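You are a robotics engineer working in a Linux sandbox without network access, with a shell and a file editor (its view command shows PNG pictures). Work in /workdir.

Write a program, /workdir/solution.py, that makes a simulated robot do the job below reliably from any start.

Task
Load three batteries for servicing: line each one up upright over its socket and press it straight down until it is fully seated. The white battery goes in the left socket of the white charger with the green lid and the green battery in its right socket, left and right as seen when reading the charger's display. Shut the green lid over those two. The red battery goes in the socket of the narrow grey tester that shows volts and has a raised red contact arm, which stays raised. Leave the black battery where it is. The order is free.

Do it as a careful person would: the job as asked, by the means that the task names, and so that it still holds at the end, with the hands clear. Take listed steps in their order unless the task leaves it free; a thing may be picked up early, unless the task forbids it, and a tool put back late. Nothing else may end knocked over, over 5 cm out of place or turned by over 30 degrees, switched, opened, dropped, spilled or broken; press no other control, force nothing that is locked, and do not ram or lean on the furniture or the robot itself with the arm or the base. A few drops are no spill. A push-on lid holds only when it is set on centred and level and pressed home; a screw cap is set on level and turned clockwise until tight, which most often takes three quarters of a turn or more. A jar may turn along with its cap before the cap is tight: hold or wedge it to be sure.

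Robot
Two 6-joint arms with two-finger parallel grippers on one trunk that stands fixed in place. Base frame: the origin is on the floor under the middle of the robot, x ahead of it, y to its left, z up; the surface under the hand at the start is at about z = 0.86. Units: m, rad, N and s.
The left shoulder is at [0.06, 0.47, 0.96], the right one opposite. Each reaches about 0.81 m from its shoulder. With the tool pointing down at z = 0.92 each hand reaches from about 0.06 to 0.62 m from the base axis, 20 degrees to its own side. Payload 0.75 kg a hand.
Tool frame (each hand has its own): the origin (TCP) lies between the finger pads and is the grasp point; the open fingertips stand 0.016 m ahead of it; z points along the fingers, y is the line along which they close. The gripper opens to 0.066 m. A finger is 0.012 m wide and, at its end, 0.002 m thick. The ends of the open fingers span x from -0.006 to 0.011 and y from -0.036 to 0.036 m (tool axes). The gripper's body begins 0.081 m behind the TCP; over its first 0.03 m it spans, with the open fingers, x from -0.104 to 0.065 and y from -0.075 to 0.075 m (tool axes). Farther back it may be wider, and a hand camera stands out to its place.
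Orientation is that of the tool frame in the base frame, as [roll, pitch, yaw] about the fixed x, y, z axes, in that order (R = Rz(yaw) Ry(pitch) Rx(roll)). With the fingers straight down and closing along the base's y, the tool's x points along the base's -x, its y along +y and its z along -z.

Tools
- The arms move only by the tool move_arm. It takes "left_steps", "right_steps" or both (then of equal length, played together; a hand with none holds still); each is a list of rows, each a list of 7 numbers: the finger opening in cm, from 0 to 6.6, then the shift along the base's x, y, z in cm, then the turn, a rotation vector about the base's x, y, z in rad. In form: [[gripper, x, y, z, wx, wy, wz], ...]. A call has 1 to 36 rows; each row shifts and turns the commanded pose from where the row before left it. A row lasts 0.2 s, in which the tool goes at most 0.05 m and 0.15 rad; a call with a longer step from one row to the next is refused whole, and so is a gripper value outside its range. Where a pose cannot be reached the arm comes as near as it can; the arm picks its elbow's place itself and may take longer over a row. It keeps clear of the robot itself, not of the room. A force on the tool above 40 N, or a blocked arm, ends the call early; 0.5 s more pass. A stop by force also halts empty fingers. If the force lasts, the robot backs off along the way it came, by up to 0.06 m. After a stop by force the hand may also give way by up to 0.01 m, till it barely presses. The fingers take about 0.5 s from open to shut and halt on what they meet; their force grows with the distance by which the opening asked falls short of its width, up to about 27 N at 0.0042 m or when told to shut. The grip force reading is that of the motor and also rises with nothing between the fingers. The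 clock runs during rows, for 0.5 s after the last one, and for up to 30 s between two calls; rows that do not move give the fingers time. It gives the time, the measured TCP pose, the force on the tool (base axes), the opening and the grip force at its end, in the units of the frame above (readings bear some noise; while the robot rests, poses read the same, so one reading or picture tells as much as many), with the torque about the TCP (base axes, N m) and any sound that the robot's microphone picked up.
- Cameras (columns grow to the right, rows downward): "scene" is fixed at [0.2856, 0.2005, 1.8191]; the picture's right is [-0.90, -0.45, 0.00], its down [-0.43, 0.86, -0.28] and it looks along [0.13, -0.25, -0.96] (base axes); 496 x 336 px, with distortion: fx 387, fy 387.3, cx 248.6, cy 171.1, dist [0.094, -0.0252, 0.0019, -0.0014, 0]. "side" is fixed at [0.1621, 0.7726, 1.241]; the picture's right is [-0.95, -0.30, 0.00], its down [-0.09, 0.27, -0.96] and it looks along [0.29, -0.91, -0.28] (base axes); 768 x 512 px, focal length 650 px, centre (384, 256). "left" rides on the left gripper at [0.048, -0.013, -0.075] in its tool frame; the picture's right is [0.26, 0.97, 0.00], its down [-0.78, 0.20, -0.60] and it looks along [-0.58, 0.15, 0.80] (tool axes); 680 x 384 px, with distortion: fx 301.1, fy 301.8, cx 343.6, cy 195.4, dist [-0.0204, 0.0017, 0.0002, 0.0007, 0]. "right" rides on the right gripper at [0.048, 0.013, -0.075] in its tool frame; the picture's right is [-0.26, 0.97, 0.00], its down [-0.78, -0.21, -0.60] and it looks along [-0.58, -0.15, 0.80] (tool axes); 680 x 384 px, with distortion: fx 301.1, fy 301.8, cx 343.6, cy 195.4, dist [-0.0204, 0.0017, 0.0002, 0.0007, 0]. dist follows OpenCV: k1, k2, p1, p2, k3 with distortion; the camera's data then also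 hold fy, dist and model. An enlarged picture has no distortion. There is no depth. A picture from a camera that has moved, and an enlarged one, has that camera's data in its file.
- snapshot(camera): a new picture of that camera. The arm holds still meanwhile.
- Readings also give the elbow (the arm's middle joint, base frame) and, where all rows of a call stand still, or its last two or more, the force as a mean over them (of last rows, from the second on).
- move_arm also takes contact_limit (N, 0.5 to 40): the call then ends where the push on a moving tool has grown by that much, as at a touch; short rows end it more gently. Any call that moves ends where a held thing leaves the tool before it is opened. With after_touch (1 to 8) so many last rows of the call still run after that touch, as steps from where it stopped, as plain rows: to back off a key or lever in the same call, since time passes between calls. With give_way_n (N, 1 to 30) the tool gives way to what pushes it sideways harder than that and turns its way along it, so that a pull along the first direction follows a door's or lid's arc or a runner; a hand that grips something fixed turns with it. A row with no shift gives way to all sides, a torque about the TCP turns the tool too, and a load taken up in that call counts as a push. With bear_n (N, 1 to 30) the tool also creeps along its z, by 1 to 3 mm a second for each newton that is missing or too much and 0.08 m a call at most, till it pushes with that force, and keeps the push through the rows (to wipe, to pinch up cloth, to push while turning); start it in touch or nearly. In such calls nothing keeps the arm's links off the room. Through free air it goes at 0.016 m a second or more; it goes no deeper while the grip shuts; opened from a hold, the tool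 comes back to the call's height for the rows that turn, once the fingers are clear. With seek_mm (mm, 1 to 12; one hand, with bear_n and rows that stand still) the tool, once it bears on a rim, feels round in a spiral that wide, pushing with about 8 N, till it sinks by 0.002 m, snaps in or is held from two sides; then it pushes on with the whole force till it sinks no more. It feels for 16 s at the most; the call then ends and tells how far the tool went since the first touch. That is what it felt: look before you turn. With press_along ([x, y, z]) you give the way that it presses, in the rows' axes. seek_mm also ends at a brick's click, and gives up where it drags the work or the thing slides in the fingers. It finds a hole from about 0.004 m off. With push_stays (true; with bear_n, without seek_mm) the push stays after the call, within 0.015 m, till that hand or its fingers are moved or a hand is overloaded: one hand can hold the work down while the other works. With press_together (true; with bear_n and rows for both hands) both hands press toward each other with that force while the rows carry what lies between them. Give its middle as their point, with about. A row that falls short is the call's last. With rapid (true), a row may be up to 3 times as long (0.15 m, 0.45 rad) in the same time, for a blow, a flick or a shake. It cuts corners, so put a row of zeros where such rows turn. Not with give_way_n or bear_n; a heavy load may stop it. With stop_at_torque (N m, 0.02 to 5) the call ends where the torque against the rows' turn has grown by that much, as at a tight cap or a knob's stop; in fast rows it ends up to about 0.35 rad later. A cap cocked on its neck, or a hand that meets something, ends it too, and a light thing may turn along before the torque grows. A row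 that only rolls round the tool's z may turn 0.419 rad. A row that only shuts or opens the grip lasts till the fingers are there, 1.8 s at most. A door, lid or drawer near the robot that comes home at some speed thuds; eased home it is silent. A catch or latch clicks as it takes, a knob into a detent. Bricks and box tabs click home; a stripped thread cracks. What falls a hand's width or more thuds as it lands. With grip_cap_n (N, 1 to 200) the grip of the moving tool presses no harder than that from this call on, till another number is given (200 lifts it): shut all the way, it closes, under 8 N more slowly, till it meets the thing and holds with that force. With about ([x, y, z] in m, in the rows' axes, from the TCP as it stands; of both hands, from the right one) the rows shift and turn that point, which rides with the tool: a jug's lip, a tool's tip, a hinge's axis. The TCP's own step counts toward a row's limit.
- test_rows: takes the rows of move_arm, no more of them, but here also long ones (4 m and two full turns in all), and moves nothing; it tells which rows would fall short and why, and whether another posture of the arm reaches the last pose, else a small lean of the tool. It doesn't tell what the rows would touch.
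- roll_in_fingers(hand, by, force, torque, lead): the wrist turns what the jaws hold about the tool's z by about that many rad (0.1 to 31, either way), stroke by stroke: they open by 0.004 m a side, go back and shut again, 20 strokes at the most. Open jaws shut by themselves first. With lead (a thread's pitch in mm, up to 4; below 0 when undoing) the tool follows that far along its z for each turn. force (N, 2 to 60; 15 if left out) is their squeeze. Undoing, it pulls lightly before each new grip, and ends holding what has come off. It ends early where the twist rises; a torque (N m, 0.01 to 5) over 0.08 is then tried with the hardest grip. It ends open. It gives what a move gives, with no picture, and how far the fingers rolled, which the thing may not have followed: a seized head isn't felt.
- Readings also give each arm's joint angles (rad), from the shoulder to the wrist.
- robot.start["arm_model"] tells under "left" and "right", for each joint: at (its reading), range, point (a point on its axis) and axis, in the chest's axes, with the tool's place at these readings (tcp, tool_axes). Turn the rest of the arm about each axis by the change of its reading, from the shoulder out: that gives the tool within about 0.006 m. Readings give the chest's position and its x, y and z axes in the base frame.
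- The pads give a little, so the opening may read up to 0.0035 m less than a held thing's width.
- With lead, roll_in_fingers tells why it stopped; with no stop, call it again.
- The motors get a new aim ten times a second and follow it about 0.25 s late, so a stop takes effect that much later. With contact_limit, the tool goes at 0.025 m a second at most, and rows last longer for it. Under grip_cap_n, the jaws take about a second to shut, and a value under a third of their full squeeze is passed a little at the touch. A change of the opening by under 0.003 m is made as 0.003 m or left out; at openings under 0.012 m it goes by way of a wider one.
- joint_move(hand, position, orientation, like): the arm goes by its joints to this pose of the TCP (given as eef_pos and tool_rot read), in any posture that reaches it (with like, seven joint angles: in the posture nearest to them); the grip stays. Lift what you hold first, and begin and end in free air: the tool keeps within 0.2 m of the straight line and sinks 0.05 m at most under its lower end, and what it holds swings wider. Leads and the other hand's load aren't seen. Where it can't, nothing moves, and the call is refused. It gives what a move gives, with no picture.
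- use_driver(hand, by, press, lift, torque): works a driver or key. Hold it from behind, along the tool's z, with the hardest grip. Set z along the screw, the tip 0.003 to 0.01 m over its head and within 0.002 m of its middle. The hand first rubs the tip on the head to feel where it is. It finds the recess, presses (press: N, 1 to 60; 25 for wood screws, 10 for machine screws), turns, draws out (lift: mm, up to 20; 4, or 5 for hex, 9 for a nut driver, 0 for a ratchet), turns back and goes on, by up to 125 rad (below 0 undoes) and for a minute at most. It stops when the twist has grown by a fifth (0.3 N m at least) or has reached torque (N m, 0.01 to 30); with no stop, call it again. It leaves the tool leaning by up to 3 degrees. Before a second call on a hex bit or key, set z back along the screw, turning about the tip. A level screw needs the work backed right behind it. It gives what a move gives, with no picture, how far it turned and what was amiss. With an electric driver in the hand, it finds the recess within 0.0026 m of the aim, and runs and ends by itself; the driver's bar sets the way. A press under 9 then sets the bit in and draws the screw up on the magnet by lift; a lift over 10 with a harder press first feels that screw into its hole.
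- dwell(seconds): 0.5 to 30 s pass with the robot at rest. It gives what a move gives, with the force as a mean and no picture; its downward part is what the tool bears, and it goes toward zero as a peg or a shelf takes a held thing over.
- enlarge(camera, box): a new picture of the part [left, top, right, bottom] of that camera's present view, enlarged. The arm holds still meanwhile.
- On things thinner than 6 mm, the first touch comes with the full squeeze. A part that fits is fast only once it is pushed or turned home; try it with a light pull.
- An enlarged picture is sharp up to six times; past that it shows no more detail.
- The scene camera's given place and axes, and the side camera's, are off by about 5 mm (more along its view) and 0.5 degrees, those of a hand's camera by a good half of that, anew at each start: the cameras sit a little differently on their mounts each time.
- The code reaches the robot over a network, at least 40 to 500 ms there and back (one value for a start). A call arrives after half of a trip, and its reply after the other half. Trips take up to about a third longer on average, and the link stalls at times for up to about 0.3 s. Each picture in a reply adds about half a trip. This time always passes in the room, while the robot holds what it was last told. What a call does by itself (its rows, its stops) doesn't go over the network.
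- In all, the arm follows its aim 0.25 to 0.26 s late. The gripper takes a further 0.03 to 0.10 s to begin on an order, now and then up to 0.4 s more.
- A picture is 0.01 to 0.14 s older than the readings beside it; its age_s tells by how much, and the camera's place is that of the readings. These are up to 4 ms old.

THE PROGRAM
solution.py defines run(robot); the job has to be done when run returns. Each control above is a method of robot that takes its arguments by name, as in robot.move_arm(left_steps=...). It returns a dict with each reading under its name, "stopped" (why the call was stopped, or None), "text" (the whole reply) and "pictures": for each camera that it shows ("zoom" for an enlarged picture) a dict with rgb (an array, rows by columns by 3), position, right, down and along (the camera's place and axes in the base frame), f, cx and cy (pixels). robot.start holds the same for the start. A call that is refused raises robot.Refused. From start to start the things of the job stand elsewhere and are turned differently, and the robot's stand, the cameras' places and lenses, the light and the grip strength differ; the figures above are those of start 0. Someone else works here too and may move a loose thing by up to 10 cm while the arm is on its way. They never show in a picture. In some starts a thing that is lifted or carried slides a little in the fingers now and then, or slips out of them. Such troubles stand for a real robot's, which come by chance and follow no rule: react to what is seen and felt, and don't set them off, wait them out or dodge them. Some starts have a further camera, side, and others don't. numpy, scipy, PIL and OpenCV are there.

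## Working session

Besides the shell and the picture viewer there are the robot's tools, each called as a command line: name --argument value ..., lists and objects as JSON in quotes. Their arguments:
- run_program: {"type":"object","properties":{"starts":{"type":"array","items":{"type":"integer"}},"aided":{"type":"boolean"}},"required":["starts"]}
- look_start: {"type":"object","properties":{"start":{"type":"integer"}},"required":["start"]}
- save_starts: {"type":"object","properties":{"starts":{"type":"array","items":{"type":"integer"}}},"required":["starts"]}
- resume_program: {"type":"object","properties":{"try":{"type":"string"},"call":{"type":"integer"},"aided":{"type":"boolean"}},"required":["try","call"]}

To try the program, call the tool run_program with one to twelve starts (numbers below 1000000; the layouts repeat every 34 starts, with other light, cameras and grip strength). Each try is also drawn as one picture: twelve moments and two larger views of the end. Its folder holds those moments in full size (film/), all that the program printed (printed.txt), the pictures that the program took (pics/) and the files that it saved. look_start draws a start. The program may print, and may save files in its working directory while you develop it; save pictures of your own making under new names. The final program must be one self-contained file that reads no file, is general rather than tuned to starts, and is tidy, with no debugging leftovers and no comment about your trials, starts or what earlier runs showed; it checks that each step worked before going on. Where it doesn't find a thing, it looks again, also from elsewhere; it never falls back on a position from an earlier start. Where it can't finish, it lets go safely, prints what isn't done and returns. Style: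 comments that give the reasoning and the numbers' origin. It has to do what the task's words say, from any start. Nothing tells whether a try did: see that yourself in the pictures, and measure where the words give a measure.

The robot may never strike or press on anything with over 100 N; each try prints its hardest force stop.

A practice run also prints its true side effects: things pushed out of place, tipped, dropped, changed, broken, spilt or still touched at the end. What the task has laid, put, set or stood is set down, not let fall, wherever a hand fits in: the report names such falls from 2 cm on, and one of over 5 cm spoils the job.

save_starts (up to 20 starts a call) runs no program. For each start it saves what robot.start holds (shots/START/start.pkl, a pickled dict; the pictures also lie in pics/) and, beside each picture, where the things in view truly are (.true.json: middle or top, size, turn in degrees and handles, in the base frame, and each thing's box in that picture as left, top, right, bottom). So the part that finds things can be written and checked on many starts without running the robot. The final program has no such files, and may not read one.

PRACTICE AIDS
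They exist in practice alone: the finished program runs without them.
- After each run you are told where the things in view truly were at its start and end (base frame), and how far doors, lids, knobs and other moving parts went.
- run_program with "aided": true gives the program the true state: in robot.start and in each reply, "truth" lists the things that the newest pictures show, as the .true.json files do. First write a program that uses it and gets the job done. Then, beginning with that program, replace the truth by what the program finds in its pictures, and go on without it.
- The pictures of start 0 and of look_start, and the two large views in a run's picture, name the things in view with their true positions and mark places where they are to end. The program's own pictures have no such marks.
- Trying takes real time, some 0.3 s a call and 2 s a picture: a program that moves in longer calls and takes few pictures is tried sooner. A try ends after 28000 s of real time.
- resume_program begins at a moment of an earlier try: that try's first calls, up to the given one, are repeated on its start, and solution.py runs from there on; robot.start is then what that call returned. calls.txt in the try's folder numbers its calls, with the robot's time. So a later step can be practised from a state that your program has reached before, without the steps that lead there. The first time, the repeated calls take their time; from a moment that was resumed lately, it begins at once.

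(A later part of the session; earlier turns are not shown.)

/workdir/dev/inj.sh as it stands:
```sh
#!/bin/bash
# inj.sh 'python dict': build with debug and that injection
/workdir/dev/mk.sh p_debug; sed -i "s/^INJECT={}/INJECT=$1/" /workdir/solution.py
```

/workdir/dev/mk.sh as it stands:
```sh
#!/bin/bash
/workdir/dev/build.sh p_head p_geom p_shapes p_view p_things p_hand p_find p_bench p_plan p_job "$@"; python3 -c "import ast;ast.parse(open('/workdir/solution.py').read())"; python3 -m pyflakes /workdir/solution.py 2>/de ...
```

```bash
cd /workdir && cat dev/p_plan.py dev/p_job.py
```

```text
# ----------------------------------------------------------------------------------------------
# Planning. The charger is too far off for an upright hand, so a battery is gripped with the tool
# leaning, and keeps that lean until it is in its socket. It is round, so the heading is free at
# either end. `place` is a battery's pose on the bench or in a socket, with the hand on its -x side,
# and `held` its pose in the tool's frame.
# ----------------------------------------------------------------------------------------------
PAD = mm(2, 0, 8)  # the middle of the pads, in the tool's frame
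TIP = mm(2, 0, 15)  # as far in as a lying battery gets before the fingertips meet the bench
GRIP_HEIGHT = 0.043  # over the foot: the fingertips then stay 8 mm over the rim of the socket
MOST_LEAN = np.radians(57)  # beyond this the camera loses sight of the socket
ROOMY, TIGHT, WIDEST = 0.036, 0.024, 0.066  # openings that leave 11, 5 and (endwise) 8 mm a side
HAND_POINTS = skin(finger_shapes(ROOMY) + wrist_shapes(), 0.014)
WRIST_CORNERS = np.vstack([shape.corners for shape in wrist_shapes()])
WEDGE_POINTS = {opening: np.vstack([spaced(a, b, 0.004) for wedge in finger_shapes(opening)[::3]
                                    for a, b in itertools.combinations(wedge.corners, 2)])
                for opening in (ROOMY, TIGHT, WIDEST)}
Grip = collections.namedtuple("Grip", "held opening width", defaults=(ROOMY, 2 * CELL_RADIUS))


def grip_at(lean, pinch=PAD, spin=0.0, height=GRIP_HEIGHT):
    """`held` for a tool that leans so far from the battery's axis, and is spun so far about its own."""
    R = tool_axes(0, lean) @ about_z(spin)
    return Pose(height * UP - R @ pinch, R).inv()


def lean_of(held):
    return np.arctan2(-held.R[0, 2], -held.R[2, 2])


def lying_grips():
    """The grips for a lying battery, each with a cost for the detours that it takes. The best goes straight
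    into the socket, the next stand it on the bench, and the rest only lay it somewhere better."""
    for lean, spin, height, opening in itertools.product(np.radians(np.arange(45, 136, 10)), (0, np.pi),
                                                         (GRIP_HEIGHT, 0.025, 0.007), (ROOMY, TIGHT)):
        detour = 12 if lean > MOST_LEAN or height < 0.02 else 5 if spin or height < GRIP_HEIGHT else 0
        yield detour + 3 * (opening == TIGHT), Grip(grip_at(lean, TIP, spin, height), opening)
    # Close beside something there is no room for a finger, so it is taken by its ends.
    for roll, spin in itertools.product(np.radians(np.arange(-40, 41, 10)), (-np.pi / 2, np.pi / 2)):
        yield 15, Grip(grip_at(np.pi / 2, TIP, spin, MIDDLE[2]) @ Pose(R=about_z(roll)), WIDEST, CELL_LENGTH)


def to_battery(place, held):
    """The tool's stations on its way to grip a battery. From each the camera, which rides behind the
    fingers and looks ahead, has all of the battery in view."""
    return [place @ held.inv() @ Pose(offset) for offset in mm((20, 0, -80), (7, 0, -28), (0, 0, 0))]


def to_socket(place, held):
    """The tool's stations on its way to a socket: the foot passes 8 mm over the rim, then goes straight down."""
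    return [place @ Pose(offset) @ held.inv() for offset in mm((-60, 0, 40), (-25, 0, 34), (0, 0, 30), (0, 0, 0))]


def crowding(obstacles, poses, margin=0.025, points=HAND_POINTS):
    """A cost that grows as the hand comes within `margin` of anything, in the worst of these poses."""
    distances, _ = obstacles.points.query([pose(points) for pose in poses], distance_upper_bound=margin)
    nearness = (1 - distances / margin).clip(0)
    return 2 * np.max(np.sum(nearness ** 2, axis=1)) + 8 * nearness.max() ** 3


def effort(hand, obstacles, place, grip, stations=to_battery):
    """The cost of a way in; infinite if the arm doesn't reach or the hand would touch something."""
    poses = stations(place, grip.held)
    cost, heading = hand.strain(poses), hand.heading(poses[-1])
    fingers = np.vstack([pose(WEDGE_POINTS[grip.opening]) for pose in poses[-2:]])
    # The wrist keeps 12 mm off the bench; with the tool no flatter than 65 degrees the forearm stays high.
    lowest = min(poses[-1](WRIST_CORNERS)[:, 2].min() - 0.012, fingers[:, 2].min() + 0.003)
    if not np.isfinite(cost) or lowest < BENCH or -poses[-1].R[2, 2] < np.cos(np.radians(65)):
        return np.inf
    room = gaps(obstacles.shapes, fingers).min()
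    if room < 0.002:
        return np.inf
    # The hand would rather face away from its shoulder and from the robot, and have a free sight.
    points = np.vstack([HAND_POINTS, np.linspace(hand.mount.p, grip.held(0.02 * UP), 12)[:8]])
    return (cost + 0.3 * (heading - hand.bearing(place.p)) ** 2 + 0.1 * heading ** 2
            + crowding(obstacles, poses, points=points) + 3000 * max(0, 0.006 - room))


def cheapest(options):
    """Of tuples that begin with a cost."""
    return min(options, key=lambda option: option[0], default=(np.inf, None))


def best_upright(hand, obstacles, foot, grip, stations=to_battery):
    """The cost and place of the best way for this hand to face a battery that stands at `foot`."""
    places = [Pose(foot, about_z(hand.bearing(foot) + off)) for off in np.radians(np.arange(-100, 101, 10))]
    return cheapest((effort(hand, obstacles, place, grip, stations), place) for place in places)


def plan_pick(bench, hands, colour, cell):
    """The hand, place and grip with which to pick this battery up. A grip that won't do for the socket
    comes last: the battery then has to be put down and gripped anew."""
    obstacles, options = bench.obstacles(but=cell), []
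    for hand in hands:
        if cell.stands():
            for lean in np.radians(np.arange(15, 56, 5)):
                put, _ = best_upright(hand, obstacles, bench.socket(colour), Grip(grip_at(lean)), to_socket)
                get, place = best_upright(hand, obstacles, cell.pose.p, Grip(grip_at(lean)))
                # The more the tool leans, the less the camera sees of the socket.
                view = 4 * lean ** 2 + 60 * max(0, lean - np.pi / 4)
                options.append((get + view + (put if np.isfinite(put) else 60), hand, place, Grip(grip_at(lean))))
        else:
            options += [(detour + effort(hand, obstacles, cell.pose, grip), hand, cell.pose, grip)
                        for detour, grip in lying_grips()]
    cost, *plan = cheapest(options)
    if not np.isfinite(cost):
        raise Setback(f"no hand reaches the {colour} battery")
    return plan


def plan_rest(bench, hand):
    """A free place on the bench for the held battery. It is stood up if the grip allows; else it is laid
    so that it can be gripped for standing it up."""
    obstacles, spots, grip = bench.obstacles(), bench.vacant(hand.colour), Grip(hand.held)
    cost, place = cheapest(best_upright(hand, obstacles, spot, grip) for spot in spots)
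    if cost > 20:
        raising = Grip(grip_at(np.radians(55), TIP))
        # Of a lying battery's turns about its own axis, the one that has the tool over it.
        roll = about_z(np.arctan2(-hand.held.R[2, 1], hand.held.R[2, 0]))
        places = [Pose(spot + CELL_RADIUS * UP, about_z(a) @ about_y(np.pi / 2)) @ Pose(-MIDDLE)
                  for spot in spots for a in np.radians(np.arange(0, 360, 15))]
        laid = [(effort(hand, obstacles, p @ Pose(R=roll), grip) + effort(hand, obstacles, p, raising) + 10,
                 p @ Pose(R=roll)) for p in places]
        cost, place = cheapest([(cost, place), *laid])
    if not np.isfinite(cost):
        raise Setback(f"there is no free spot for the {hand.colour} battery")
    return place


def route(hand, obstacles, target):
    """The poses over the hand and over its target between which it crosses: no higher than it takes to
    pass everything with room to spare."""
    points = np.vstack([HAND_POINTS, hand.held(np.outer(mm(0, 24, 48), UP))]) if hand.held else HAND_POINTS
    options = []
    for height in np.arange(0.11, 0.28, 0.02):
        corners = [hand.raised(pose, height) for pose in (hand.pose(), target)]
        across = hand.swing(*corners, 0.03)
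        lowest = min(pose(points)[:, 2].min() for pose in across) - BENCH
        options.append((crowding(obstacles, across, 0.045, points) + 10 * height + 300 * max(0, 0.055 - lowest), corners))
    return cheapest(options)[1]


# The lid is so light that it slams as soon as it is tipped past the vertical. So the open hand takes
# its side edge between the fingers, askew: the rear finger tips it, and the front one bears it down.
# The way of the front fingertip, from the hinge in the charger's axes, for a hand coming from the right:
LID_WAY = mm((-8, 9, 36),  # 12 mm before the open lid; the rear fingertip is 10 mm in behind its edge
             (-30, 13, 36),  # the lid tips over and leans on the front finger
             (-54, 4, 36),
             (-65, -10, 22),  # the rear finger is out of the lid's way again
             (-73, -10, 6),  # from here on 18 mm under the tab's edge, which would wedge on a finger
             (-77, -10, -7),  # that did not follow its arc
             (-79, -10, -19))


def lid_poses(charger, heading, lean):
    """The tool's poses for shutting the lid: a place to look from, the way of the lid, and the way out."""
    side, R = np.sign(heading), tool_axes(heading, lean)
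    tips = HINGE + LID_WAY * [1, side, 1]
    back = about_z(heading) @ [-1, 0, 0]
    tips = [tips[0] + 0.07 * back + 0.02 * UP, tips[0] + 0.035 * back, *tips, tips[-1] + 0.02 * back]
    return [charger @ Pose(tip - R @ mm(2, 34 * side, 20), R) for tip in tips]


def plan_lid(bench, hands):
    obstacles, options = bench.obstacles(but="charger"), []
    for hand, heading, lean in itertools.product(hands, np.radians([-48, -42, -36, 36, 42, 48]),
                                                 np.radians(np.arange(40, 66, 5))):
        poses = lid_poses(bench.places["charger"], heading, lean)
        options.append((hand.strain(poses) + crowding(obstacles, poses) + 30 * (abs(heading) - np.radians(42)) ** 2
                        + 10 * (lean - np.radians(50)) ** 2, hand, poses))
    cost, *plan = cheapest(options)
    if not np.isfinite(cost):
        raise Setback("no hand reaches the lid")
    return plan
# ----------------------------------------------------------------------------------------------
# The job
# ----------------------------------------------------------------------------------------------
class Job:
    def __init__(self, robot):
        readings = dict(robot.start)
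        self.hands = [Hand(robot, readings, name) for name in ("left", "right")]
        self.robot, self.bench = robot, Bench(robot)
        self.tries, self.finished = collections.Counter(), False

    # Seeing from a hand ---------------------------------------------------------------------------

    def sight(self, hand, view, device, spread, angle):
        """Correct the hand's pose by a device in its picture, if that shows within about `spread` metres
        and `angle` radians of where it should."""
        bench, eye = self.bench, hand.camera().inv()
        expected, pivot = eye @ bench.places[device], bench.places[device].inv()(hand.pose().p)
        others = placed(bench.scenery(but=device) + bench.loose(), eye) + hand.fingers() + hand.load()
        # A hand that is turned off its reading sees everything shifted, and rolled about the line of sight.
        guesses = [expected.nudged(np.r_[0, 0, 0, unit(expected.p) * roll], expected.p)
                   for roll in angle * np.array([0, -1, 1, -2, 2])]
        radius = 2 * (spread + angle * np.linalg.norm(expected.p))
        shifts = grid((radius, radius, 2 * spread), radius / 12)
        fit = track(view, bench.shapes(device), guesses, shifts, [spread] * 3 + [angle] * 3, others, pivot)
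        if fit.share < 0.45 or fit.count < 25:
            raise Setback(f"the {device} is not where it was")
        hand.correct(bench.places[device] @ fit.pose.inv())

    def view_from_above(self, hand, spot):
        """A picture from 0.21 m up that has the spot between the open fingers."""
        heading = 0.6 * hand.bearing(spot)
        poses = [Pose(spot + about_z(heading) @ [-back, 0, 0.21], tool_axes(heading, lean))
                 for back, lean in ((0.135, 0.26), (0.17, 0.4), (0.21, 0.55))]
        self.travel(hand, next((pose for pose in poses if hand.strain([pose]) < 1), poses[-1]))
        return hand.look()

    def calibrate(self, hand, device):
        """Find the camera's place on the hand, and by how much the hand's readings are off."""
        if not hand.calibrated:
            view = self.view_from_above(hand, self.bench.places[device].p)
            if not hand.mount_found:
                hand.find_mount(view)
            self.sight(hand, view, device, 0.008, 0.05)
            hand.calibrated = True

    def sight_battery(self, hand, colour, cell, spread, vote=False):
        """Correct the hand's position by the battery that it is about to grip, and check its colour."""
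        view, camera = hand.look(), hand.camera()
        eye = camera.inv()
        others = placed(self.bench.scenery() + self.bench.loose(but=cell), eye) + hand.fingers()
        fit = track(view, battery_shapes(colour, shaded=True), [eye @ cell.pose], grid([2.5 * spread] * 3, spread / 3),
                    [spread] * 3 + [0.015, 0.015, FIXED], others, MIDDLE, swell=1.0)
        gap = cell.middle() - (camera @ fit.pose)(MIDDLE)
        # A calibrated hand is good to 8 mm. Beyond that the battery is taken to have been moved, unless
        # the scene camera has since shown that it has not.
        if fit.share < 0.4 or fit.count < 15 or np.linalg.norm(gap) > 0.012 and not cell.doubts:
            cell.doubts += 1
            raise Setback(f"the {colour} battery is not where it was")
        if vote:
            _, votes = likeness(view, fit.pose(MIDDLE)[None], fit.pose.R[:, 2], view.cover(others))
            cell.votes = cell.votes + votes[0]
            if COLOURS[cell.votes.argmax()] != colour:
                raise Setback(f"what was taken for the {colour} battery is of another colour")
        hand.shift = hand.shift + gap

    def sight_load(self, hand, view):
        """Measure how the battery lies in the fingers. It can only slide and pivot between the pads."""
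        tool = hand.mount.inv()
        others = placed(self.bench.scenery(), hand.camera().inv()) + hand.fingers()
        guesses = [tool @ hand.held.nudged([0, 0, 0, 0, pitch, 0], PAD) for pitch in (0, -0.1, 0.1, -0.25, 0.25)]
        fit = track(view, battery_shapes(hand.colour, shaded=True), guesses, grid((0.01, 0, 0.01), 0.001) @ tool.R.T,
                    (0.002, 0.001, 0.004, 0.015, 0.03, FIXED), others, hand.held.inv()(PAD) * UP, swell=1.5)
        if fit.share > 0.4 and fit.count >= 15:
            hand.held = hand.mount @ fit.pose

    # Moving ---------------------------------------------------------------------------------------

    def travel(self, hand, target):
        above, beyond = route(hand, self.bench.obstacles(), target)
        # Friction can leave a rising hand 3 cm short, so the height is checked before it moves across.
        hand.settle(above, (0.02, 0.02, 0.01), step=0.015)
        hand.glide(*hand.swing(hand.pose(), beyond, 0.025 if hand.held else 0.04), step=0.045)
        if len(straight(hand.pose(), beyond, 0.06)) > 1:
            raise Setback(f"the {hand.name} hand has not got across")
        hand.settle(target, 0.006, step=0.012)

    def retire(self, but=None):
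        """Take both hands up and out of the scene camera's way."""
        for hand in self.hands:
            if hand is not but and np.linalg.norm(hand.pose().p - hand.parking.p) > 0.05:
                hand.settle(hand.raised(hand.pose(), 0.13), (0.02, 0.02, 0.01), step=0.015)
                hand.opening = 0 if hand.held else WIDEST
                above = hand.raised(hand.pose(), 0.2)
                hand.glide(above, *hand.swing(above, hand.parking, 0.04), step=0.045)

    # Steps ----------------------------------------------------------------------------------------

    def search(self, colour):
        """Look with the hands' cameras for a battery that the scene camera doesn't show for certain."""
        bench, cell = self.bench, self.bench.named().get(colour)
        spots = [np.array([x, y, BENCH]) for x in (0.5, 0.62) for y in np.arange(-0.4, 0.41, 0.2)]
        spots.sort(key=lambda spot: np.linalg.norm(spot - bench.socket(colour)))
        if cell and cell.belief(colour) > 0.01:
            spots.insert(0, np.array([cell.pose.p[0] + 0.03, cell.pose.p[1], BENCH]))
        for spot in spots:
            hand = self.hands[int(spot[1] < 0)]
            self.retire(but=hand)
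            self.calibrate(hand, "tester" if hand.name == "left" else "charger")
            view, camera = self.view_from_above(hand, spot), hand.camera()
            bench.add(find_cells(view, camera, SPOTS, bench.scenery() + placed(hand.fingers(), camera), True))
            if bench.believed(colour) > 0.15:
                break
        self.retire()

    def pick(self, hand, colour, cell, place, grip):
        first, second, goal = to_battery(place, grip.held)
        hand.opening = grip.opening
        self.travel(hand, first)
        self.sight_battery(hand, colour, cell, 0.008, vote=True)
        for pose, near in ((second, 0.003), (goal, 0.0015)):
            hand.settle(pose, (near, near, 0.004))
            self.sight_battery(hand, colour, cell, 0.003)
        hand.settle(goal, (0.0015, 0.0015, 0.0025))
        if not hand.settle(goal, (0.0025, 0.0025, 0.0035)):
            raise Setback(f"the hand does not get to the {colour} battery")
        hand.set_fingers(0)
        # The pads give, so that the gap reads 2 mm less than the battery's width.
        if abs(hand.read("finger_gap") - (grip.width - 0.002)) > 0.0035:
            hand.set_fingers(grip.opening)
            raise Setback(f"the fingers missed the {colour} battery")
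        # The jaws have centred it and laid it along their pads; what the hand was off otherwise remains.
        off = hand.pose().inv() @ goal
        hand.held = grip.held.nudged([*(off(PAD) - PAD) * [1, 0, 1], 0, turn_of(off.R)[1], 0], PAD)
        hand.colour = colour
        self.bench.cells.remove(cell)
        hand.settle(hand.pose().shifted(0.05 * UP), (0.01, 0.01, 0.012))
        self.sight_load(hand, hand.look())

    def lower(self, hand, goal, beyond):
        """Lower the hand toward its goal in steps of 3 mm until it presses, then ease off again. The force
        reading is mostly friction, so the push counts from its value at the last free step: 5 N at the
        goal, 9 N above it. Gives how far above the goal the hand has stopped; it goes `beyond` it at most."""
        free, owed = 12.0, 0.0
        for _ in range(50):
            before = hand.pose().p[2]
            hand.glide(Pose([*goal.p[:2], before - 0.003], goal.R), step=0.04)
            sunk, push = before - hand.pose().p[2], hand.read("contact_force")[2]
            height = hand.pose().p[2] - goal.p[2]
            free, owed = (max(push, 3), 0.0) if sunk > 0.002 else (free, owed + 0.003 - sunk)
            if owed > 0.005 and push > min(free + (5 if height < 0.002 else 9), 28) or height < -beyond:
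                break
        hand.glide(hand.pose().shifted(min(owed, 0.015) * UP), step=0.04)
        return height

    def let_go(self, hand, way_out):
        hand.held, hand.colour = None, None
        hand.set_fingers(hand.read("finger_gap") + 0.022)
        hand.settle(hand.pose().shifted(0.02 * UP), (0.01, 0.01, 0.008))
        hand.glide(*way_out)

    def insert(self, hand):
        colour, device, socket = hand.colour, SOCKETS[hand.colour][0], self.bench.socket(hand.colour)
        cost, place = best_upright(hand, self.bench.obstacles(), socket, Grip(hand.held), to_socket)
        if not (np.isfinite(cost) and 0 < lean_of(hand.held) < MOST_LEAN):
            return self.put_down(hand)
        self.calibrate(hand, device)

        def station(k, aside=(0, 0, 0)):
            return to_socket(place @ Pose(aside), hand.held)[k]

        def look(spread, angle):
            view = hand.look()
            self.sight(hand, view, device, spread, angle)
            self.sight_load(hand, view)

        self.travel(hand, station(0))
        look(0.005, 0.02)
        hand.settle(station(1), 0.003)
        look(0.002, 0.01)
        # The camera judges distance worst, so after a landing on the rim, nearer and farther come first.
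        for aside in mm((0, 0, 0), (0, 0, 0), (-2.5, 0, 0), (2.5, 0, 0), (0, -2, 0), (0, 2, 0)):
            hand.settle(station(2, aside), (0.0015, 0.0015, 0.004))
            look(0.001, 0.005)
            hand.settle(station(2, aside), (0.001, 0.001, 0.004))
            if self.lower(hand, station(3, aside), 0.008) < 0.012:
                # The picture tells whether it is the battery that has gone down, or only the fingers.
                self.sight_load(hand, hand.look())
                if (hand.pose() @ hand.held).p[2] < socket[2] + 0.004:
                    self.bench.seated.add(colour)
                    return self.let_go(hand, [station(1), station(0)])
            hand.settle(Pose([*hand.pose().p[:2], station(2).p[2]], hand.pose().R), (0.01, 0.01, 0.004))
        raise Setback(f"the {colour} battery does not go into its socket")

    def put_down(self, hand):
        place = plan_rest(self.bench, hand)
        self.travel(hand, to_battery(place, hand.held)[-1].shifted(0.03 * UP))
        self.sight_load(hand, hand.look())
        first, _, goal = to_battery(place, hand.held)
        # With no landmark in sight the height is good to a centimetre only, so the bench is felt for.
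        hand.settle(goal.shifted(0.02 * UP), 0.004)
        self.lower(hand, goal, 0.02)
        self.bench.add([Cell(place, 1.0, 1000.0 * (np.array(COLOURS) == hand.colour))])
        self.let_go(hand, [first])

    def fetch(self, colour):
        if self.bench.believed(colour) < 0.1:
            self.search(colour)
        if self.bench.believed(colour) < 0.02:
            raise Setback(f"the {colour} battery is not to be seen")
        cell = self.bench.named()[colour]
        hand, place, grip = plan_pick(self.bench, self.hands, colour, cell)
        self.calibrate(hand, SOCKETS[colour][0])
        self.pick(hand, colour, cell, place, grip)
        return hand

    def shut_lid(self):
        hand, poses = plan_lid(self.bench, self.hands)
        self.calibrate(hand, "charger")
        self.travel(hand, poses[0])
        self.sight(hand, hand.look(), "charger", 0.005, 0.02)
        hand.settle(poses[1], 0.003)
        self.sight(hand, hand.look(), "charger", 0.002, 0.01)
        hand.settle(poses[1], 0.003)
        for start, target in zip(poses[1:], poses[2:]):
            hand.creep(start, target)

    def undone(self):
        return [colour for colour in SOCKETS if colour not in self.bench.seated] + (["lid"] if self.bench.lid else [])

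    def possible(self, step):
        if step == "lid":
            return {"white", "green"} <= self.bench.seated and self.bench.lid == LID_OPEN
        return step == "red" or self.bench.lid == LID_OPEN

    def play_round(self):
        """Survey the bench and do one step, the one tried least often. So whatever has been moved or
        dropped is found again, and each step is checked by the next round."""
        self.retire()
        self.bench.carried = {hand.colour for hand in self.hands if hand.held}
        self.bench.survey()
        holder = next((hand for hand in self.hands if hand.held), None)
        steps = [step for step in self.undone() if self.possible(step) and self.tries[step] < 8]
        if not steps and not holder:
            self.finished = True
            return
        step = holder.colour if holder else min(steps, key=lambda step: self.tries[step])
        self.tries[step] += 1
        if step == "lid":
            self.shut_lid()
        elif holder and self.tries[step] % 3 == 0:
            self.put_down(holder)  # this grip has had its chances
        else:
            self.insert(holder or self.fetch(step))

    def attempt(self, action, *arguments):
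        try:
            action(*arguments)
        except (Setback, self.robot.Refused) as reason:
            print(f"Setback: {reason}.")
            self.bench.upset = True
            for hand in self.hands:
                hand.calibrated = False

    def run(self):
        for _ in range(30):
            if not self.finished:
                self.attempt(self.play_round)
        for hand in self.hands:
            if hand.held:
                self.attempt(self.put_down, hand)
        self.attempt(self.retire)
        for step in self.undone():
            print("Not done: the lid is not shut." if step == "lid" else f"Not done: the {step} battery is not loaded.")


def run(robot):
    Job(robot).run()
```

```bash
cd /workdir && cat dev/lg.sh dev/sv.sh; cut -c1-230 runs/019_start796870/log.txt; ls runs/019_start796870 runs/019_start796870/film
```

```text
#!/bin/bash
# lg.sh RUN [grep pattern]
cat /workdir/runs/$1*/log.txt | grep -v "None {'stops so far': '[^']*'}\|joints allow\|'taken'\|times; it" | sed 's/np.float64//g; s/array//g; s/  */ /g; s/\[ /[/g; s/ \]/]/g; s/((/(/g; s/))/)/g' | grep -E "${2:-.}"
#!/bin/bash
/workdir/dev/lg.sh $1 "${2:-survey|plan|rest|INJECT|SETBACK|lowered|!!}" | sed "s/'charger': /C/; s/'tester': /T/; s/[{}'()]//g; s/, ,/,/g" | sed -E 's/(lowered to [-0-9.]+).*/\1/; s/the force on the tool passed.*/FORCE/' | cut -c1-${3:-240}
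[15] survey {'charger': (array([546.4, -62.3]), np.float64(0.5)), 'tester': (array([446.6, 105.9]), np.float64(1.0))} lid 100 [] {'white': (array([363.3,  23.5]), 0.11, ''), 'green': (array([ 434.6, -159.1]), 0.58, ''), 'red': (ar
[15] plan white right lean 40 heading 38 open 0.036 at 38 
[17] mount right 0.79/133 d=[ 3.   2.8 -3.3] r=[ 0.   0.  -0.1]
[17] sight right charger 0.91/262 d=[ -3.7 -20.8  -1.7] r=[1.3 4.1 0.1]
[20] battery white 0.77/58 [-1.8 -7.  -2.1] pad-axis [-54.2 -49.1  88.5]
[23] battery white 0.63/83 [-0.2  0.5  3.4] pad-axis [-18.6 -12.2  63.4]
[26] battery white 0.67/106 [0.2 0.6 0.9] pad-axis [ 0.8  1.  44.4]
[30] load white 0.74/107 d=[-0.5  0.6 -0.6] r=[-0.1 -0.1  0.1] est mid-sock [-201.6   57.5   53.9] lean [-0.  -0.2]
[33] sight right charger 0.88/175 d=[ 0.2  6.2 -0.3] r=[0.5 0.7 0.8]
[33] load white 0.70/107 d=[-0.1 -0.1  0.1] r=[ 0.1 -0.4 -0.1] est mid-sock [-56.4 -13.5  64. ] lean [ 0.3 -0.6]
[35] sight right charger 0.79/201 d=[0.8 1.3 1.1] r=[-0.1  0.2  0. ]
[35] load white 0.75/107 d=[ 0.2 -0.  -0.2] r=[ 0.1  0.2 -0.1] est mid-sock [-22.8  -7.4  58.9] lean [0.4 0.1]
[37] sight right charger 0.82/199 d=[0.7 1.2 0.5] r=[ 0.  -0.1  0.1]
[37] load white 0.69/107 d=[ 0.  -0.1 -0.1] r=[ 0.1  0.  -0.1] est mid-sock [ 0.1  0.  54.5] lean [-0.   0.5]
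[51] lowered to -0.3 (1.2,2.0,24.4|5) (-0.0,-0.3,9.4|2) (0.8,-0.8,0.0|2) (0.7,-0.8,0.3|2) (0.8,-1.0,0.4|3) (-1.0,-1.4,0.4|-4) (-0.8,-0.6,1.1|-2) (-0.3,0.3,4.2|-2) (0.3,0.8,2.8|-2) (0.3,0.9,2.3|2) (0.2,0.6,0.0|-2) (0.4,0.7,0.1|5) (
[52] load white 0.73/72 d=[-7.1 -0.2 -8.5] r=[ 0.4  1.  -0.3] est mid-sock [ 0.9  1.  36.4] lean [0.7 0.6]
[59] sight right charger 0.82/203 d=[-0.9 -0.1 -0.6] r=[0.1 0.1 0.1]
[59] load white 0.69/107 d=[7.5 0.  8. ] r=[-0.1 -0.   0.1] est mid-sock [-1.8  1.  46.8] lean [-0.1 -0.6]
[80] lowered to -0.6 (-0.8,-0.2,29.4|6) (-0.5,0.4,26.7|5) (0.1,-0.4,22.6|4) (0.4,-0.3,20.1|5) (0.3,0.3,16.8|6) (-0.7,0.4,12.1|2) (-1.2,0.9,4.6|5) (-0.8,0.9,3.1|4) (0.4,-0.9,2.5|6) (0.7,0.1,1.2|5) (0.8,-0.6,-0.3|-0) (0.7,-0.8,-0.3|
[81] load white 0.81/67 d=[ 0.3 -0.1 -0.2] r=[ 0.1  0.7 -0.1] est mid-sock [-1.8 -0.1 24.7] lean [1.  0.9]
[91] survey {'charger': (array([546.5, -62.3]), np.float64(0.7)), 'tester': (array([446.7, 105.9]), np.float64(1.0))} lid 100 ['white'] {'green': (array([ 434.4, -158.9]), 0.58, ''), 'red': (array([477.9, 202.1]), 0.79, ''), 'blac
[91] plan green right lean 35 heading 0 open 0.036 at 37 
[94] battery green 0.95/54 [ 3.5 -5.9 -0.2] pad-axis [-60.6  -8.7  94.6]
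[96] battery green 0.95/77 [-1.3  0.7 -0.6] pad-axis [-24.9   1.6  60.7]
[98] battery green 0.93/91 [-1.2  0.7  0.1] pad-axis [-2.1  1.5 43.6]
[105] load green 0.89/87 d=[ 7.3 -0.3 10.8] r=[ 0.8 -0.8 -0.5] est mid-sock [-131.9  -67.8   40.1] lean [-0.5  1.5]
[109] sight right charger 0.85/173 d=[0.7 1.6 1.5] r=[-0.3 -0.3 -0.3]
[109] load green 0.82/87 d=[-0.  -0.1  0.4] r=[ 0.2  0.2 -0.1] est mid-sock [-58.9  -4.9  67.4] lean [0.2 0.2]
[111] sight right charger 0.79/203 d=[0.3 1.2 0.1] r=[ 0.1  0.  -0.2]
[111] load green 0.76/87 d=[0.  0.  0.1] r=[-0.1  0.2  0.1] est mid-sock [-25.   -0.4  58.2] lean [ 0.1 -0.2]
[113] sight right charger 0.70/168 d=[0.6 1.3 0.2] r=[-0.  -0.1  0. ]
[113] load green 0.72/87 d=[ 0.1  0.1 -0. ] r=[-0.   0.2  0. ] est mid-sock [ 1.1  1.2 54.1] lean [0.  0.2]
[127] lowered to 0.2 (-0.1,0.4,18.7|4) (-0.1,-0.9,5.8|2) (0.5,-0.7,0.4|2) (0.5,-0.9,0.3|4) (0.8,-0.7,0.3|4) (0.1,-0.8,0.2|-2) (-1.1,-0.6,2.9|-4) (-0.1,1.2,4.8|-1) (-0.4,0.8,2.8|5) (-0.5,0.1,0.3|-4) (-0.5,-0.0,0.3|0) (2.0,1.9,0.2|1
[128] load green 0.71/60 d=[-0.  -0.1 -0.1] r=[-0.1  0.2  0.1] est mid-sock [ 1.4  1.5 25.4] lean [-0.3 -0.5]
[138] survey {'charger': (array([546.6, -62.3]), np.float64(0.7)), 'tester': (array([446.7, 105.9]), np.float64(1.0))} lid 100 ['green', 'white'] {'red': (array([477.9, 202. ]), 0.81, ''), 'black': (array([337.9, -83.1]), 0.51, ''
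[138] plan red left lean 15 heading -23 open 0.036 at 36 
[140] mount left 0.80/139 d=[ 3.7 -1.2  0.8] r=[-0.   0.1  0. ]
[140] sight left tester 0.89/213 d=[ -5.1 -19.    2. ] r=[-0.2 -2.3  0.9]
[142] battery red 0.90/49 [-0.7  2.4  2.6] pad-axis [-36.3  16.7 115.8]
[144] battery red 0.86/74 [ 0.8  0.2 -0.8] pad-axis [-14.4   7.2  69.8]
[146] battery red 0.88/91 [ 0.9 -0.3 -1.9] pad-axis [ 0.9 -0.2 40.7]
[150] load red 0.93/92 d=[-0.7 -0.3 -1.5] r=[-0.1 -1.   0. ] est mid-sock [11.3 94.3 54.4] lean [-0.6  0.3]
[155] sight left tester 0.84/193 d=[ 0.2 -0.6 -1.1] r=[ 0.2 -0.   0.1]
[155] load red 0.92/92 d=[ 0.1 -0.1 -0.5] r=[-0.1 -0.4  0. ] est mid-sock [-57.   10.2  67.7] lean [-0.9  0.2]
[157] sight left tester 0.87/170 d=[0.5 1.1 0.1] r=[ 0.   0.2 -0. ]
[157] load red 0.95/92 d=[ 0.  -0.1 -0. ] r=[ 0.2  0.  -0. ] est mid-sock [-25.5   7.7  56.5] lean [ 0.6 -0.1]
[159] sight left tester 0.90/187 d=[-0.2  1.1 -0.2] r=[ 0.  0. -0.]
[159] load red 0.93/93 d=[0.2 0.1 0. ] r=[-0.1  0.3  0. ] est mid-sock [-0.7  0.9 53.6] lean [ 0.5 -0.2]
[174] lowered to 0.7 (1.7,-0.7,27.3|5) (0.9,0.8,23.3|5) (0.9,1.0,20.2|3) (1.0,-0.0,18.9|7) (-0.6,0.2,16.1|5) (-0.5,-1.0,14.8|6) (-1.2,-0.3,10.0|1) (0.5,-0.7,6.7|5) (-0.5,-0.2,2.5|5) (-0.1,-0.3,1.1|5) (0.5,0.1,0.8|10) (0.7,0.1,0.8|
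[175] load red 0.88/64 d=[-0.3  0.1  0.5] r=[-0. -0.  0.] est mid-sock [-1.2  2.3 25.5] lean [ 0.6 -0.7]
[185] survey {'charger': (array([546.6, -62.3]), np.float64(0.7)), 'tester': (array([446.4, 106.1]), np.float64(0.9))} lid 100 ['green', 'red', 'white'] {'black': (array([337.9, -83.1]), 0.55, '')} 1
[187] sight right charger 0.65/253 d=[-3.9 -0.3 -4.7] r=[-0.4  0.9  0.2]
[190] sight right charger 0.68/228 d=[-0.1  1.4  1.2] r=[ 0.  -0.3  0.1]
[220] !! move_arm None {'heard': 'thud'}
[237] survey {'charger': (array([546.6, -62.4]), np.float64(0.2)), 'tester': (array([446.5, 106. ]), np.float64(0.9))} lid 0 ['green', 'red', 'white'] {'black': (array([338., -83.]), 0.57, '')} 1
[237] end
runs/019_start796870:
calls.pkl
calls.txt
film
film.png
log.txt
pics
printed.txt
solution.py
states.pkl
surveys.pkl

runs/019_start796870/film:
00_0s.png
01_26s.png
02_49s.png
03_72s.png
04_94s.png
05_118s.png
06_135s.png
07_170s.png
08_207s.png
09_260s.png
10_314s.png
11_364s.png
```

View /workdir/runs/019_start796870/film.png

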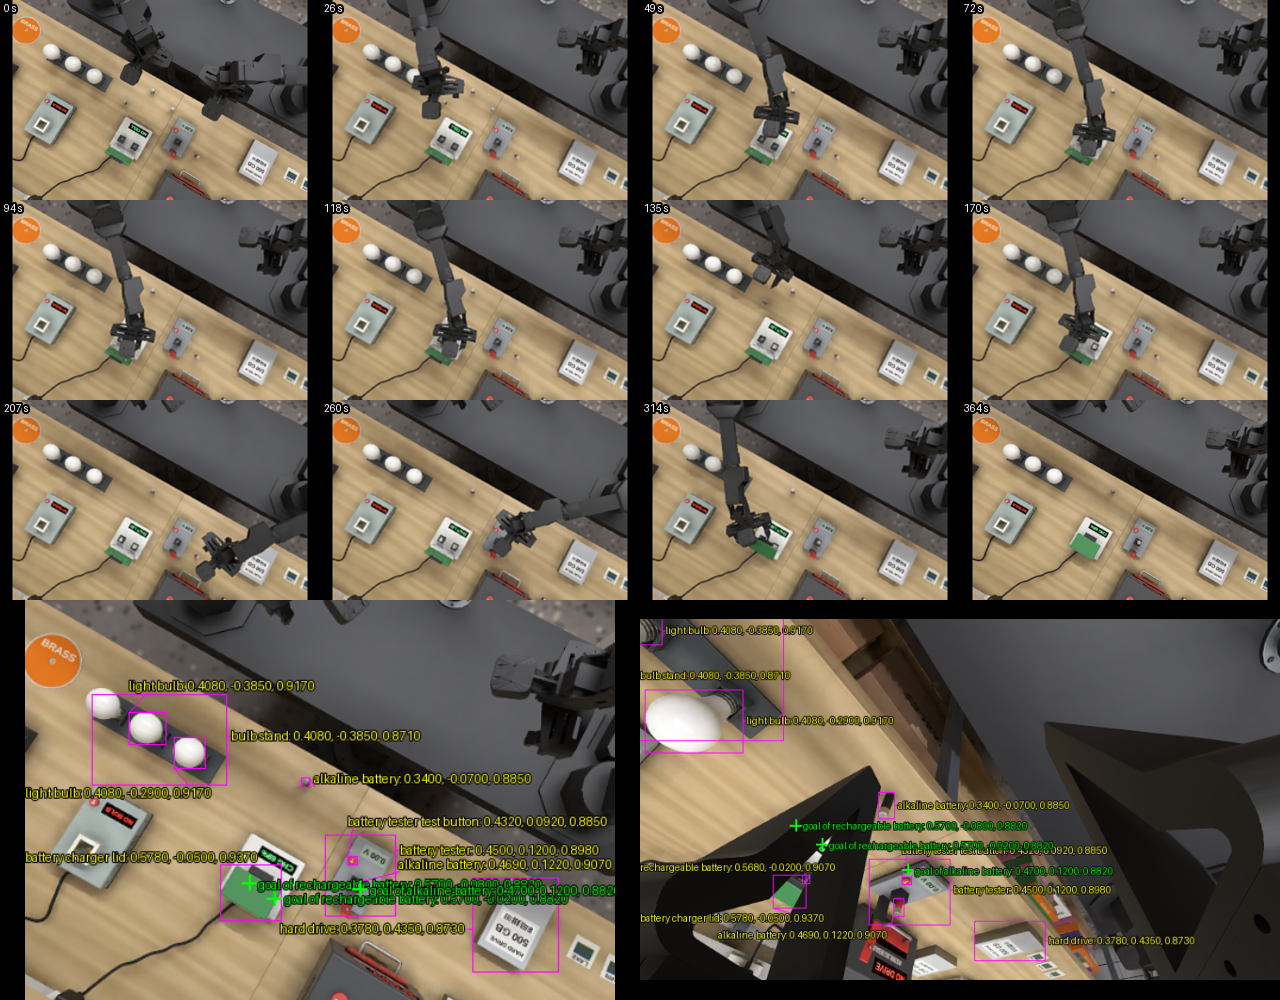

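```bash
cd /workdir && grep -h "^INJECT=" runs/018*/solution.py | sort | uniq; dev/inj.sh "dict(drop=dict(white=('across',.5),green=('across',.7),red=('across',.4)))" && grep "^INJECT=" solution.py
```

```text
INJECT=dict(drop=dict(white=('across',.5),green=('across',.8),red=('across',.3)))
INJECT=dict(drop=dict(white=('across',.5),green=('across',.7),red=('across',.4)))
```

run_program --starts '[39,425,3,8]' --aided true

```text
start 39: the program ran to its end; ended at 686 s after 396 calls; force stops 0; side effects: none; picture: runs/020_start39/film.png
truly, at the start (base frame, m): rechargeable battery middle [0.457, 0.023, 0.885], turned -178.0 degrees; battery charger first well top [0.57, 0.03, 0.882], turned -90.0 degrees; rechargeable battery middle [0.378, -0.053, 0.885], turned 53.0 degrees; battery charger second well top [0.57, -0.03, 0.882], turned -90.0 degrees; battery charger lid middle [0.619, 0.0, 0.97], turned to 100.2 degrees (shut 0.0, open 105.0); alkaline battery middle [0.5, 0.254, 0.885], turned -140.0 degrees; battery tester well top [0.47, 0.17, 0.882], turned -90.0 degrees; alkaline battery middle [0.34, -0.02, 0.885], turned 90.0 degrees; battery tester contact lid middle [0.518, 0.17, 0.97], turned to 100.1 degrees (shut 0.0, open 105.0); battery tester test button middle [0.432, 0.142, 0.885], slid to -0.0 (shut 0.0, open 0.003); light bulb middle [0.408, -0.24, 0.917], turned 90.0 degrees; battery tester middle [0.45, 0.17, 0.898], turned -90.0 degrees; light bulb middle [0.408, -0.335, 0.917], turned 90.0 degrees; drive eraser start button middle [0.653, 0.23, 1.003], slid to -0.0 (shut 0.0, open 0.003); bulb stand middle [0.408, -0.335, 0.871], turned -90.0 degrees; battery charger middle [0.55, 0.0, 0.896], turned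 -90.0 degrees
truly, at the end (base frame, m): rechargeable battery middle [0.569, 0.034, 0.907], turned -26.0 degrees; battery charger first well top [0.568, 0.032, 0.882], turned -89.0 degrees; rechargeable battery middle [0.568, -0.027, 0.907], turned 170.0 degrees; battery charger second well top [0.569, -0.028, 0.882], turned -89.0 degrees; battery charger lid middle [0.576, 0.002, 0.937], turned to 0.4 degrees (shut 0.0, open 105.0); alkaline battery middle [0.47, 0.17, 0.907], turned 82.0 degrees; battery tester well top [0.47, 0.17, 0.882], turned -90.0 degrees; light bulb middle [0.408, -0.24, 0.917], turned 90.0 degrees; light bulb middle [0.408, -0.335, 0.917], turned 90.0 degrees; alkaline battery middle [0.34, -0.02, 0.885], turned 90.0 degrees; battery tester test button middle [0.432, 0.142, 0.885], slid to -0.0 (shut 0.0, open 0.003); battery tester middle [0.45, 0.17, 0.898], turned -90.0 degrees; bulb stand middle [0.408, -0.335, 0.871], turned -90.0 degrees; battery tester contact lid middle [0.518, 0.17, 0.97], turned to 100.5 degrees (shut 0.0, open 105.0)
truly, parts that move: battery charger lid turns from 0 (shut) to 105 (open) degrees: 100.2 at the start, 0.4 to 105 on the way, 0.4 at the end; battery tester contact lid turns from 0 (shut) to 105 (open) degrees: 100.1 at the start, 100.1 to 100.5 on the way, 100.5 at the end; battery tester test button slides from 0 (shut) to 3 (open) mm: -0 at the start, -0 to -0 on the way, -0 at the end; drive eraser start button slides from 0 (shut) to 3 (open) mm: -0 at the start, -0 to -0 on the way, -0 at the end; drive eraser drawer slides from 0 (shut) to 170 (open) mm: 0 at the start, 0 to 0 on the way, 0 at the end; bulb tester test button slides from 0 (shut) to 3 (open) mm: -0 at the start, -0 to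 -0 on the way, -0 at the end
Setback: the battery has slipped out of the left hand.
Setback: the battery has slipped out of the right hand.
Setback: the battery has slipped out of the left hand.

start 425: the program ran to its end; ended at 442 s after 286 calls; force stops 0; side effects: none; picture: runs/020_start425/film.png
truly, at the start (base frame, m): rechargeable battery middle [0.417, -0.024, 0.885], turned 153.0 degrees; battery charger first well top [0.57, -0.07, 0.882], turned -90.0 degrees; rechargeable battery middle [0.378, -0.143, 0.885], turned -94.0 degrees; battery charger second well top [0.57, -0.13, 0.882], turned -90.0 degrees; battery charger lid middle [0.619, -0.1, 0.97], turned to 100.2 degrees (shut 0.0, open 105.0); alkaline battery middle [0.422, 0.227, 0.885], turned -32.0 degrees; battery tester well top [0.47, 0.07, 0.882], turned -90.0 degrees; alkaline battery middle [0.34, -0.12, 0.885], turned 90.0 degrees; light bulb middle [0.408, -0.34, 0.917], turned 90.0 degrees; battery tester contact lid middle [0.518, 0.07, 0.97], turned to 100.1 degrees (shut 0.0, open 105.0); battery tester test button middle [0.432, 0.042, 0.885], slid to -0.0 (shut 0.0, open 0.003); battery tester middle [0.45, 0.07, 0.898], turned -90.0 degrees; light bulb middle [0.408, -0.435, 0.917], turned 90.0 degrees; battery charger middle [0.55, -0.1, 0.896], turned -90.0 degrees; bulb stand middle [0.408, -0.435, 0.871], turned -90.0 degrees; hard drive middle [0.378, 0.385, 0.873], turned -90.0 degrees
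truly, at the end (base frame, m): rechargeable battery middle [0.568, -0.071, 0.907], turned 141.0 degrees; battery charger first well top [0.57, -0.07, 0.882], turned -90.0 degrees; rechargeable battery middle [0.568, -0.132, 0.907], turned -179.0 degrees; battery charger second well top [0.57, -0.13, 0.882], turned -90.0 degrees; battery charger lid middle [0.577, -0.1, 0.937], turned to 0.4 degrees (shut 0.0, open 105.0); alkaline battery middle [0.468, 0.072, 0.907], turned -5.0 degrees; battery tester well top [0.47, 0.07, 0.882], turned -90.0 degrees; alkaline battery middle [0.34, -0.12, 0.885], turned 90.0 degrees; light bulb middle [0.408, -0.34, 0.917], turned 90.0 degrees; hard drive middle [0.378, 0.385, 0.873], turned -90.0 degrees; light bulb middle [0.408, -0.435, 0.917], turned 90.0 degrees; battery tester test button middle [0.432, 0.042, 0.885], slid to -0.0 (shut 0.0, open 0.003); battery tester middle [0.45, 0.07, 0.898], turned -90.0 degrees
truly, parts that move: battery charger lid turns from 0 (shut) to 105 (open) degrees: 100.2 at the start, 0.4 to 101.8 on the way, 0.4 at the end; battery tester contact lid turns from 0 (shut) to 105 (open) degrees: 100.1 at the start, 100.1 to 101.6 on the way, 101.6 at the end; battery tester test button slides from 0 (shut) to 3 (open) mm: -0 at the start, -0 to -0 on the way, -0 at the end; bulb tester test button slides from 0 (shut) to 3 (open) mm: -0 at the start, -0 to -0 on the way, -0 at the end; drive eraser start button slides from 0 (shut) to 3 (open) mm: -0 at the start, -0 to -0 on the way, -0 at the end; drive eraser drawer slides from 0 (shut) to 170 (open) mm: 0 at the start, 0 to 0 on the way, 0 at the end
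Setback: the battery has slipped out of the right hand.
Setback: the battery has slipped out of the right hand.
Setback: the battery has slipped out of the left hand.

start 3: the program ran to its end; ended at 975 s after 636 calls; force stops 0; side effects: none; picture: runs/020_start3/film.png
truly, at the start (base frame, m): rechargeable battery middle [0.461, 0.029, 0.885], turned -23.0 degrees; battery charger first well top [0.57, -0.02, 0.882], turned -90.0 degrees; rechargeable battery middle [0.484, -0.17, 0.885], turned 39.0 degrees; battery charger second well top [0.57, -0.08, 0.882], turned -90.0 degrees; battery charger lid middle [0.619, -0.05, 0.97], turned to 100.2 degrees (shut 0.0, open 105.0); alkaline battery middle [0.454, 0.233, 0.885], turned 77.0 degrees; battery tester well top [0.47, 0.12, 0.882], turned -90.0 degrees; alkaline battery middle [0.34, -0.07, 0.885], turned 90.0 degrees; battery tester test button middle [0.432, 0.092, 0.885], slid to -0.0 (shut 0.0, open 0.003); battery tester contact lid middle [0.518, 0.12, 0.97], turned to 100.1 degrees (shut 0.0, open 105.0); light bulb middle [0.408, -0.29, 0.917], turned 90.0 degrees; battery tester middle [0.45, 0.12, 0.898], turned -90.0 degrees; battery charger middle [0.55, -0.05, 0.896], turned -90.0 degrees; light bulb middle [0.408, -0.385, 0.917], turned 90.0 degrees; hard drive middle [0.378, 0.435, 0.873], turned -90.0 degrees; bulb stand middle [0.408, -0.385, 0.871], turned -90.0 degrees
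truly, at the end (base frame, m): rechargeable battery middle [0.566, -0.023, 0.907], turned -178.0 degrees; battery charger first well top [0.564, -0.024, 0.882], turned -88.0 degrees; rechargeable battery middle [0.566, -0.085, 0.907], turned -150.0 degrees; battery charger second well top [0.567, -0.084, 0.882], turned -88.0 degrees; battery charger lid middle [0.573, -0.054, 0.937], turned to 0.4 degrees (shut 0.0, open 105.0); alkaline battery middle [0.469, 0.122, 0.907], turned 146.0 degrees; battery tester well top [0.47, 0.12, 0.882], turned -90.0 degrees; alkaline battery middle [0.34, -0.07, 0.885], turned 90.0 degrees; light bulb middle [0.408, -0.29, 0.917], turned 90.0 degrees; light bulb middle [0.408, -0.385, 0.917], turned 90.0 degrees; battery tester test button middle [0.432, 0.092, 0.885], slid to -0.0 (shut 0.0, open 0.003); hard drive middle [0.378, 0.435, 0.873], turned -90.0 degrees; battery tester middle [0.45, 0.12, 0.898], turned -90.0 degrees; battery tester contact lid middle [0.518, 0.12, 0.97], turned to 100.5 degrees (shut 0.0, open 105.0)
truly, parts that move: battery charger lid turns from 0 (shut) to 105 (open) degrees: 100.2 at the start, 0.4 to 105 on the way, 0.4 at the end; battery tester test button slides from 0 (shut) to 3 (open) mm: -0 at the start, -0 to -0 on the way, -0 at the end; battery tester contact lid turns from 0 (shut) to 105 (open) degrees: 100.1 at the start, 100.1 to 100.5 on the way, 100.5 at the end; bulb tester test button slides from 0 (shut) to 3 (open) mm: -0 at the start, -0 to -0 on the way, -0 at the end; drive eraser start button slides from 0 (shut) to 3 (open) mm: -0 at the start, -0 to -0 on the way, -0 at the end; drive eraser drawer slides from 0 (shut) to 170 (open) mm: 0 at the start, 0 to 0 on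 the way, 0 at the end
Setback: the battery has slipped out of the right hand.
Setback: the battery has slipped out of the right hand.
Setback: the battery has slipped out of the left hand.
Setback: the white battery does not go into its socket.

start 8: the program ran to its end; ended at 784 s after 456 calls; force stops 0; side effects: none; picture: runs/020_start8/film.png
truly, at the start (base frame, m): rechargeable battery middle [0.452, -0.053, 0.885], turned -154.0 degrees; battery charger first well top [0.57, -0.07, 0.882], turned -90.0 degrees; rechargeable battery middle [0.406, -0.25, 0.885], turned 178.0 degrees; battery charger second well top [0.57, -0.13, 0.882], turned -90.0 degrees; battery charger lid middle [0.619, -0.1, 0.97], turned to 100.2 degrees (shut 0.0, open 105.0); alkaline battery middle [0.379, 0.141, 0.885], turned 17.0 degrees; battery tester well top [0.47, 0.07, 0.882], turned -90.0 degrees; alkaline battery middle [0.34, -0.12, 0.885], turned 90.0 degrees; battery tester test button middle [0.432, 0.042, 0.885], slid to -0.0 (shut 0.0, open 0.003); battery tester contact lid middle [0.518, 0.07, 0.97], turned to 100.1 degrees (shut 0.0, open 105.0); battery tester middle [0.45, 0.07, 0.898], turned -90.0 degrees; light bulb middle [0.408, -0.34, 0.917], turned 90.0 degrees; battery charger middle [0.55, -0.1, 0.896], turned -90.0 degrees; light bulb middle [0.408, -0.435, 0.917], turned 90.0 degrees; drive eraser start button middle [0.653, 0.13, 1.003], slid to -0.0 (shut 0.0, open 0.003); hard drive middle [0.378, 0.385, 0.873], turned -90.0 degrees
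truly, at the end (base frame, m): rechargeable battery middle [0.567, -0.069, 0.907], turned 69.0 degrees; battery charger first well top [0.568, -0.071, 0.882], turned -90.0 degrees; rechargeable battery middle [0.568, -0.13, 0.907], turned 85.0 degrees; battery charger second well top [0.568, -0.131, 0.882], turned -90.0 degrees; battery charger lid middle [0.576, -0.101, 0.937], turned to 0.4 degrees (shut 0.0, open 105.0); alkaline battery middle [0.469, 0.074, 0.907], turned 94.0 degrees; battery tester well top [0.47, 0.072, 0.882], turned -89.0 degrees; alkaline battery middle [0.34, -0.12, 0.885], turned 90.0 degrees; light bulb middle [0.408, -0.34, 0.917], turned 90.0 degrees; light bulb middle [0.408, -0.435, 0.917], turned 90.0 degrees; hard drive middle [0.378, 0.385, 0.873], turned -90.0 degrees; battery tester test button middle [0.433, 0.043, 0.885], slid to -0.0 (shut 0.0, open 0.003)
truly, parts that move: battery charger lid turns from 0 (shut) to 105 (open) degrees: 100.2 at the start, 0.4 to 105 on the way, 0.4 at the end; battery tester test button slides from 0 (shut) to 3 (open) mm: -0 at the start, -0 to -0 on the way, -0 at the end; battery tester contact lid turns from 0 (shut) to 105 (open) degrees: 100.1 at the start, 100.1 to 105 on the way, 105 at the end; drive eraser start button slides from 0 (shut) to 3 (open) mm: -0 at the start, -0 to -0 on the way, -0 at the end; drive eraser drawer slides from 0 (shut) to 170 (open) mm: 0 at the start, 0 to 0 on the way, 0 at the end; bulb tester test button slides from 0 (shut) to 3 (open) mm: -0 at the start, -0 to -0 on the way, -0 at the end
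Setback: the battery has slipped out of the right hand.
Setback: the battery has slipped out of the right hand.
Setback: the battery has slipped out of the left hand.
```

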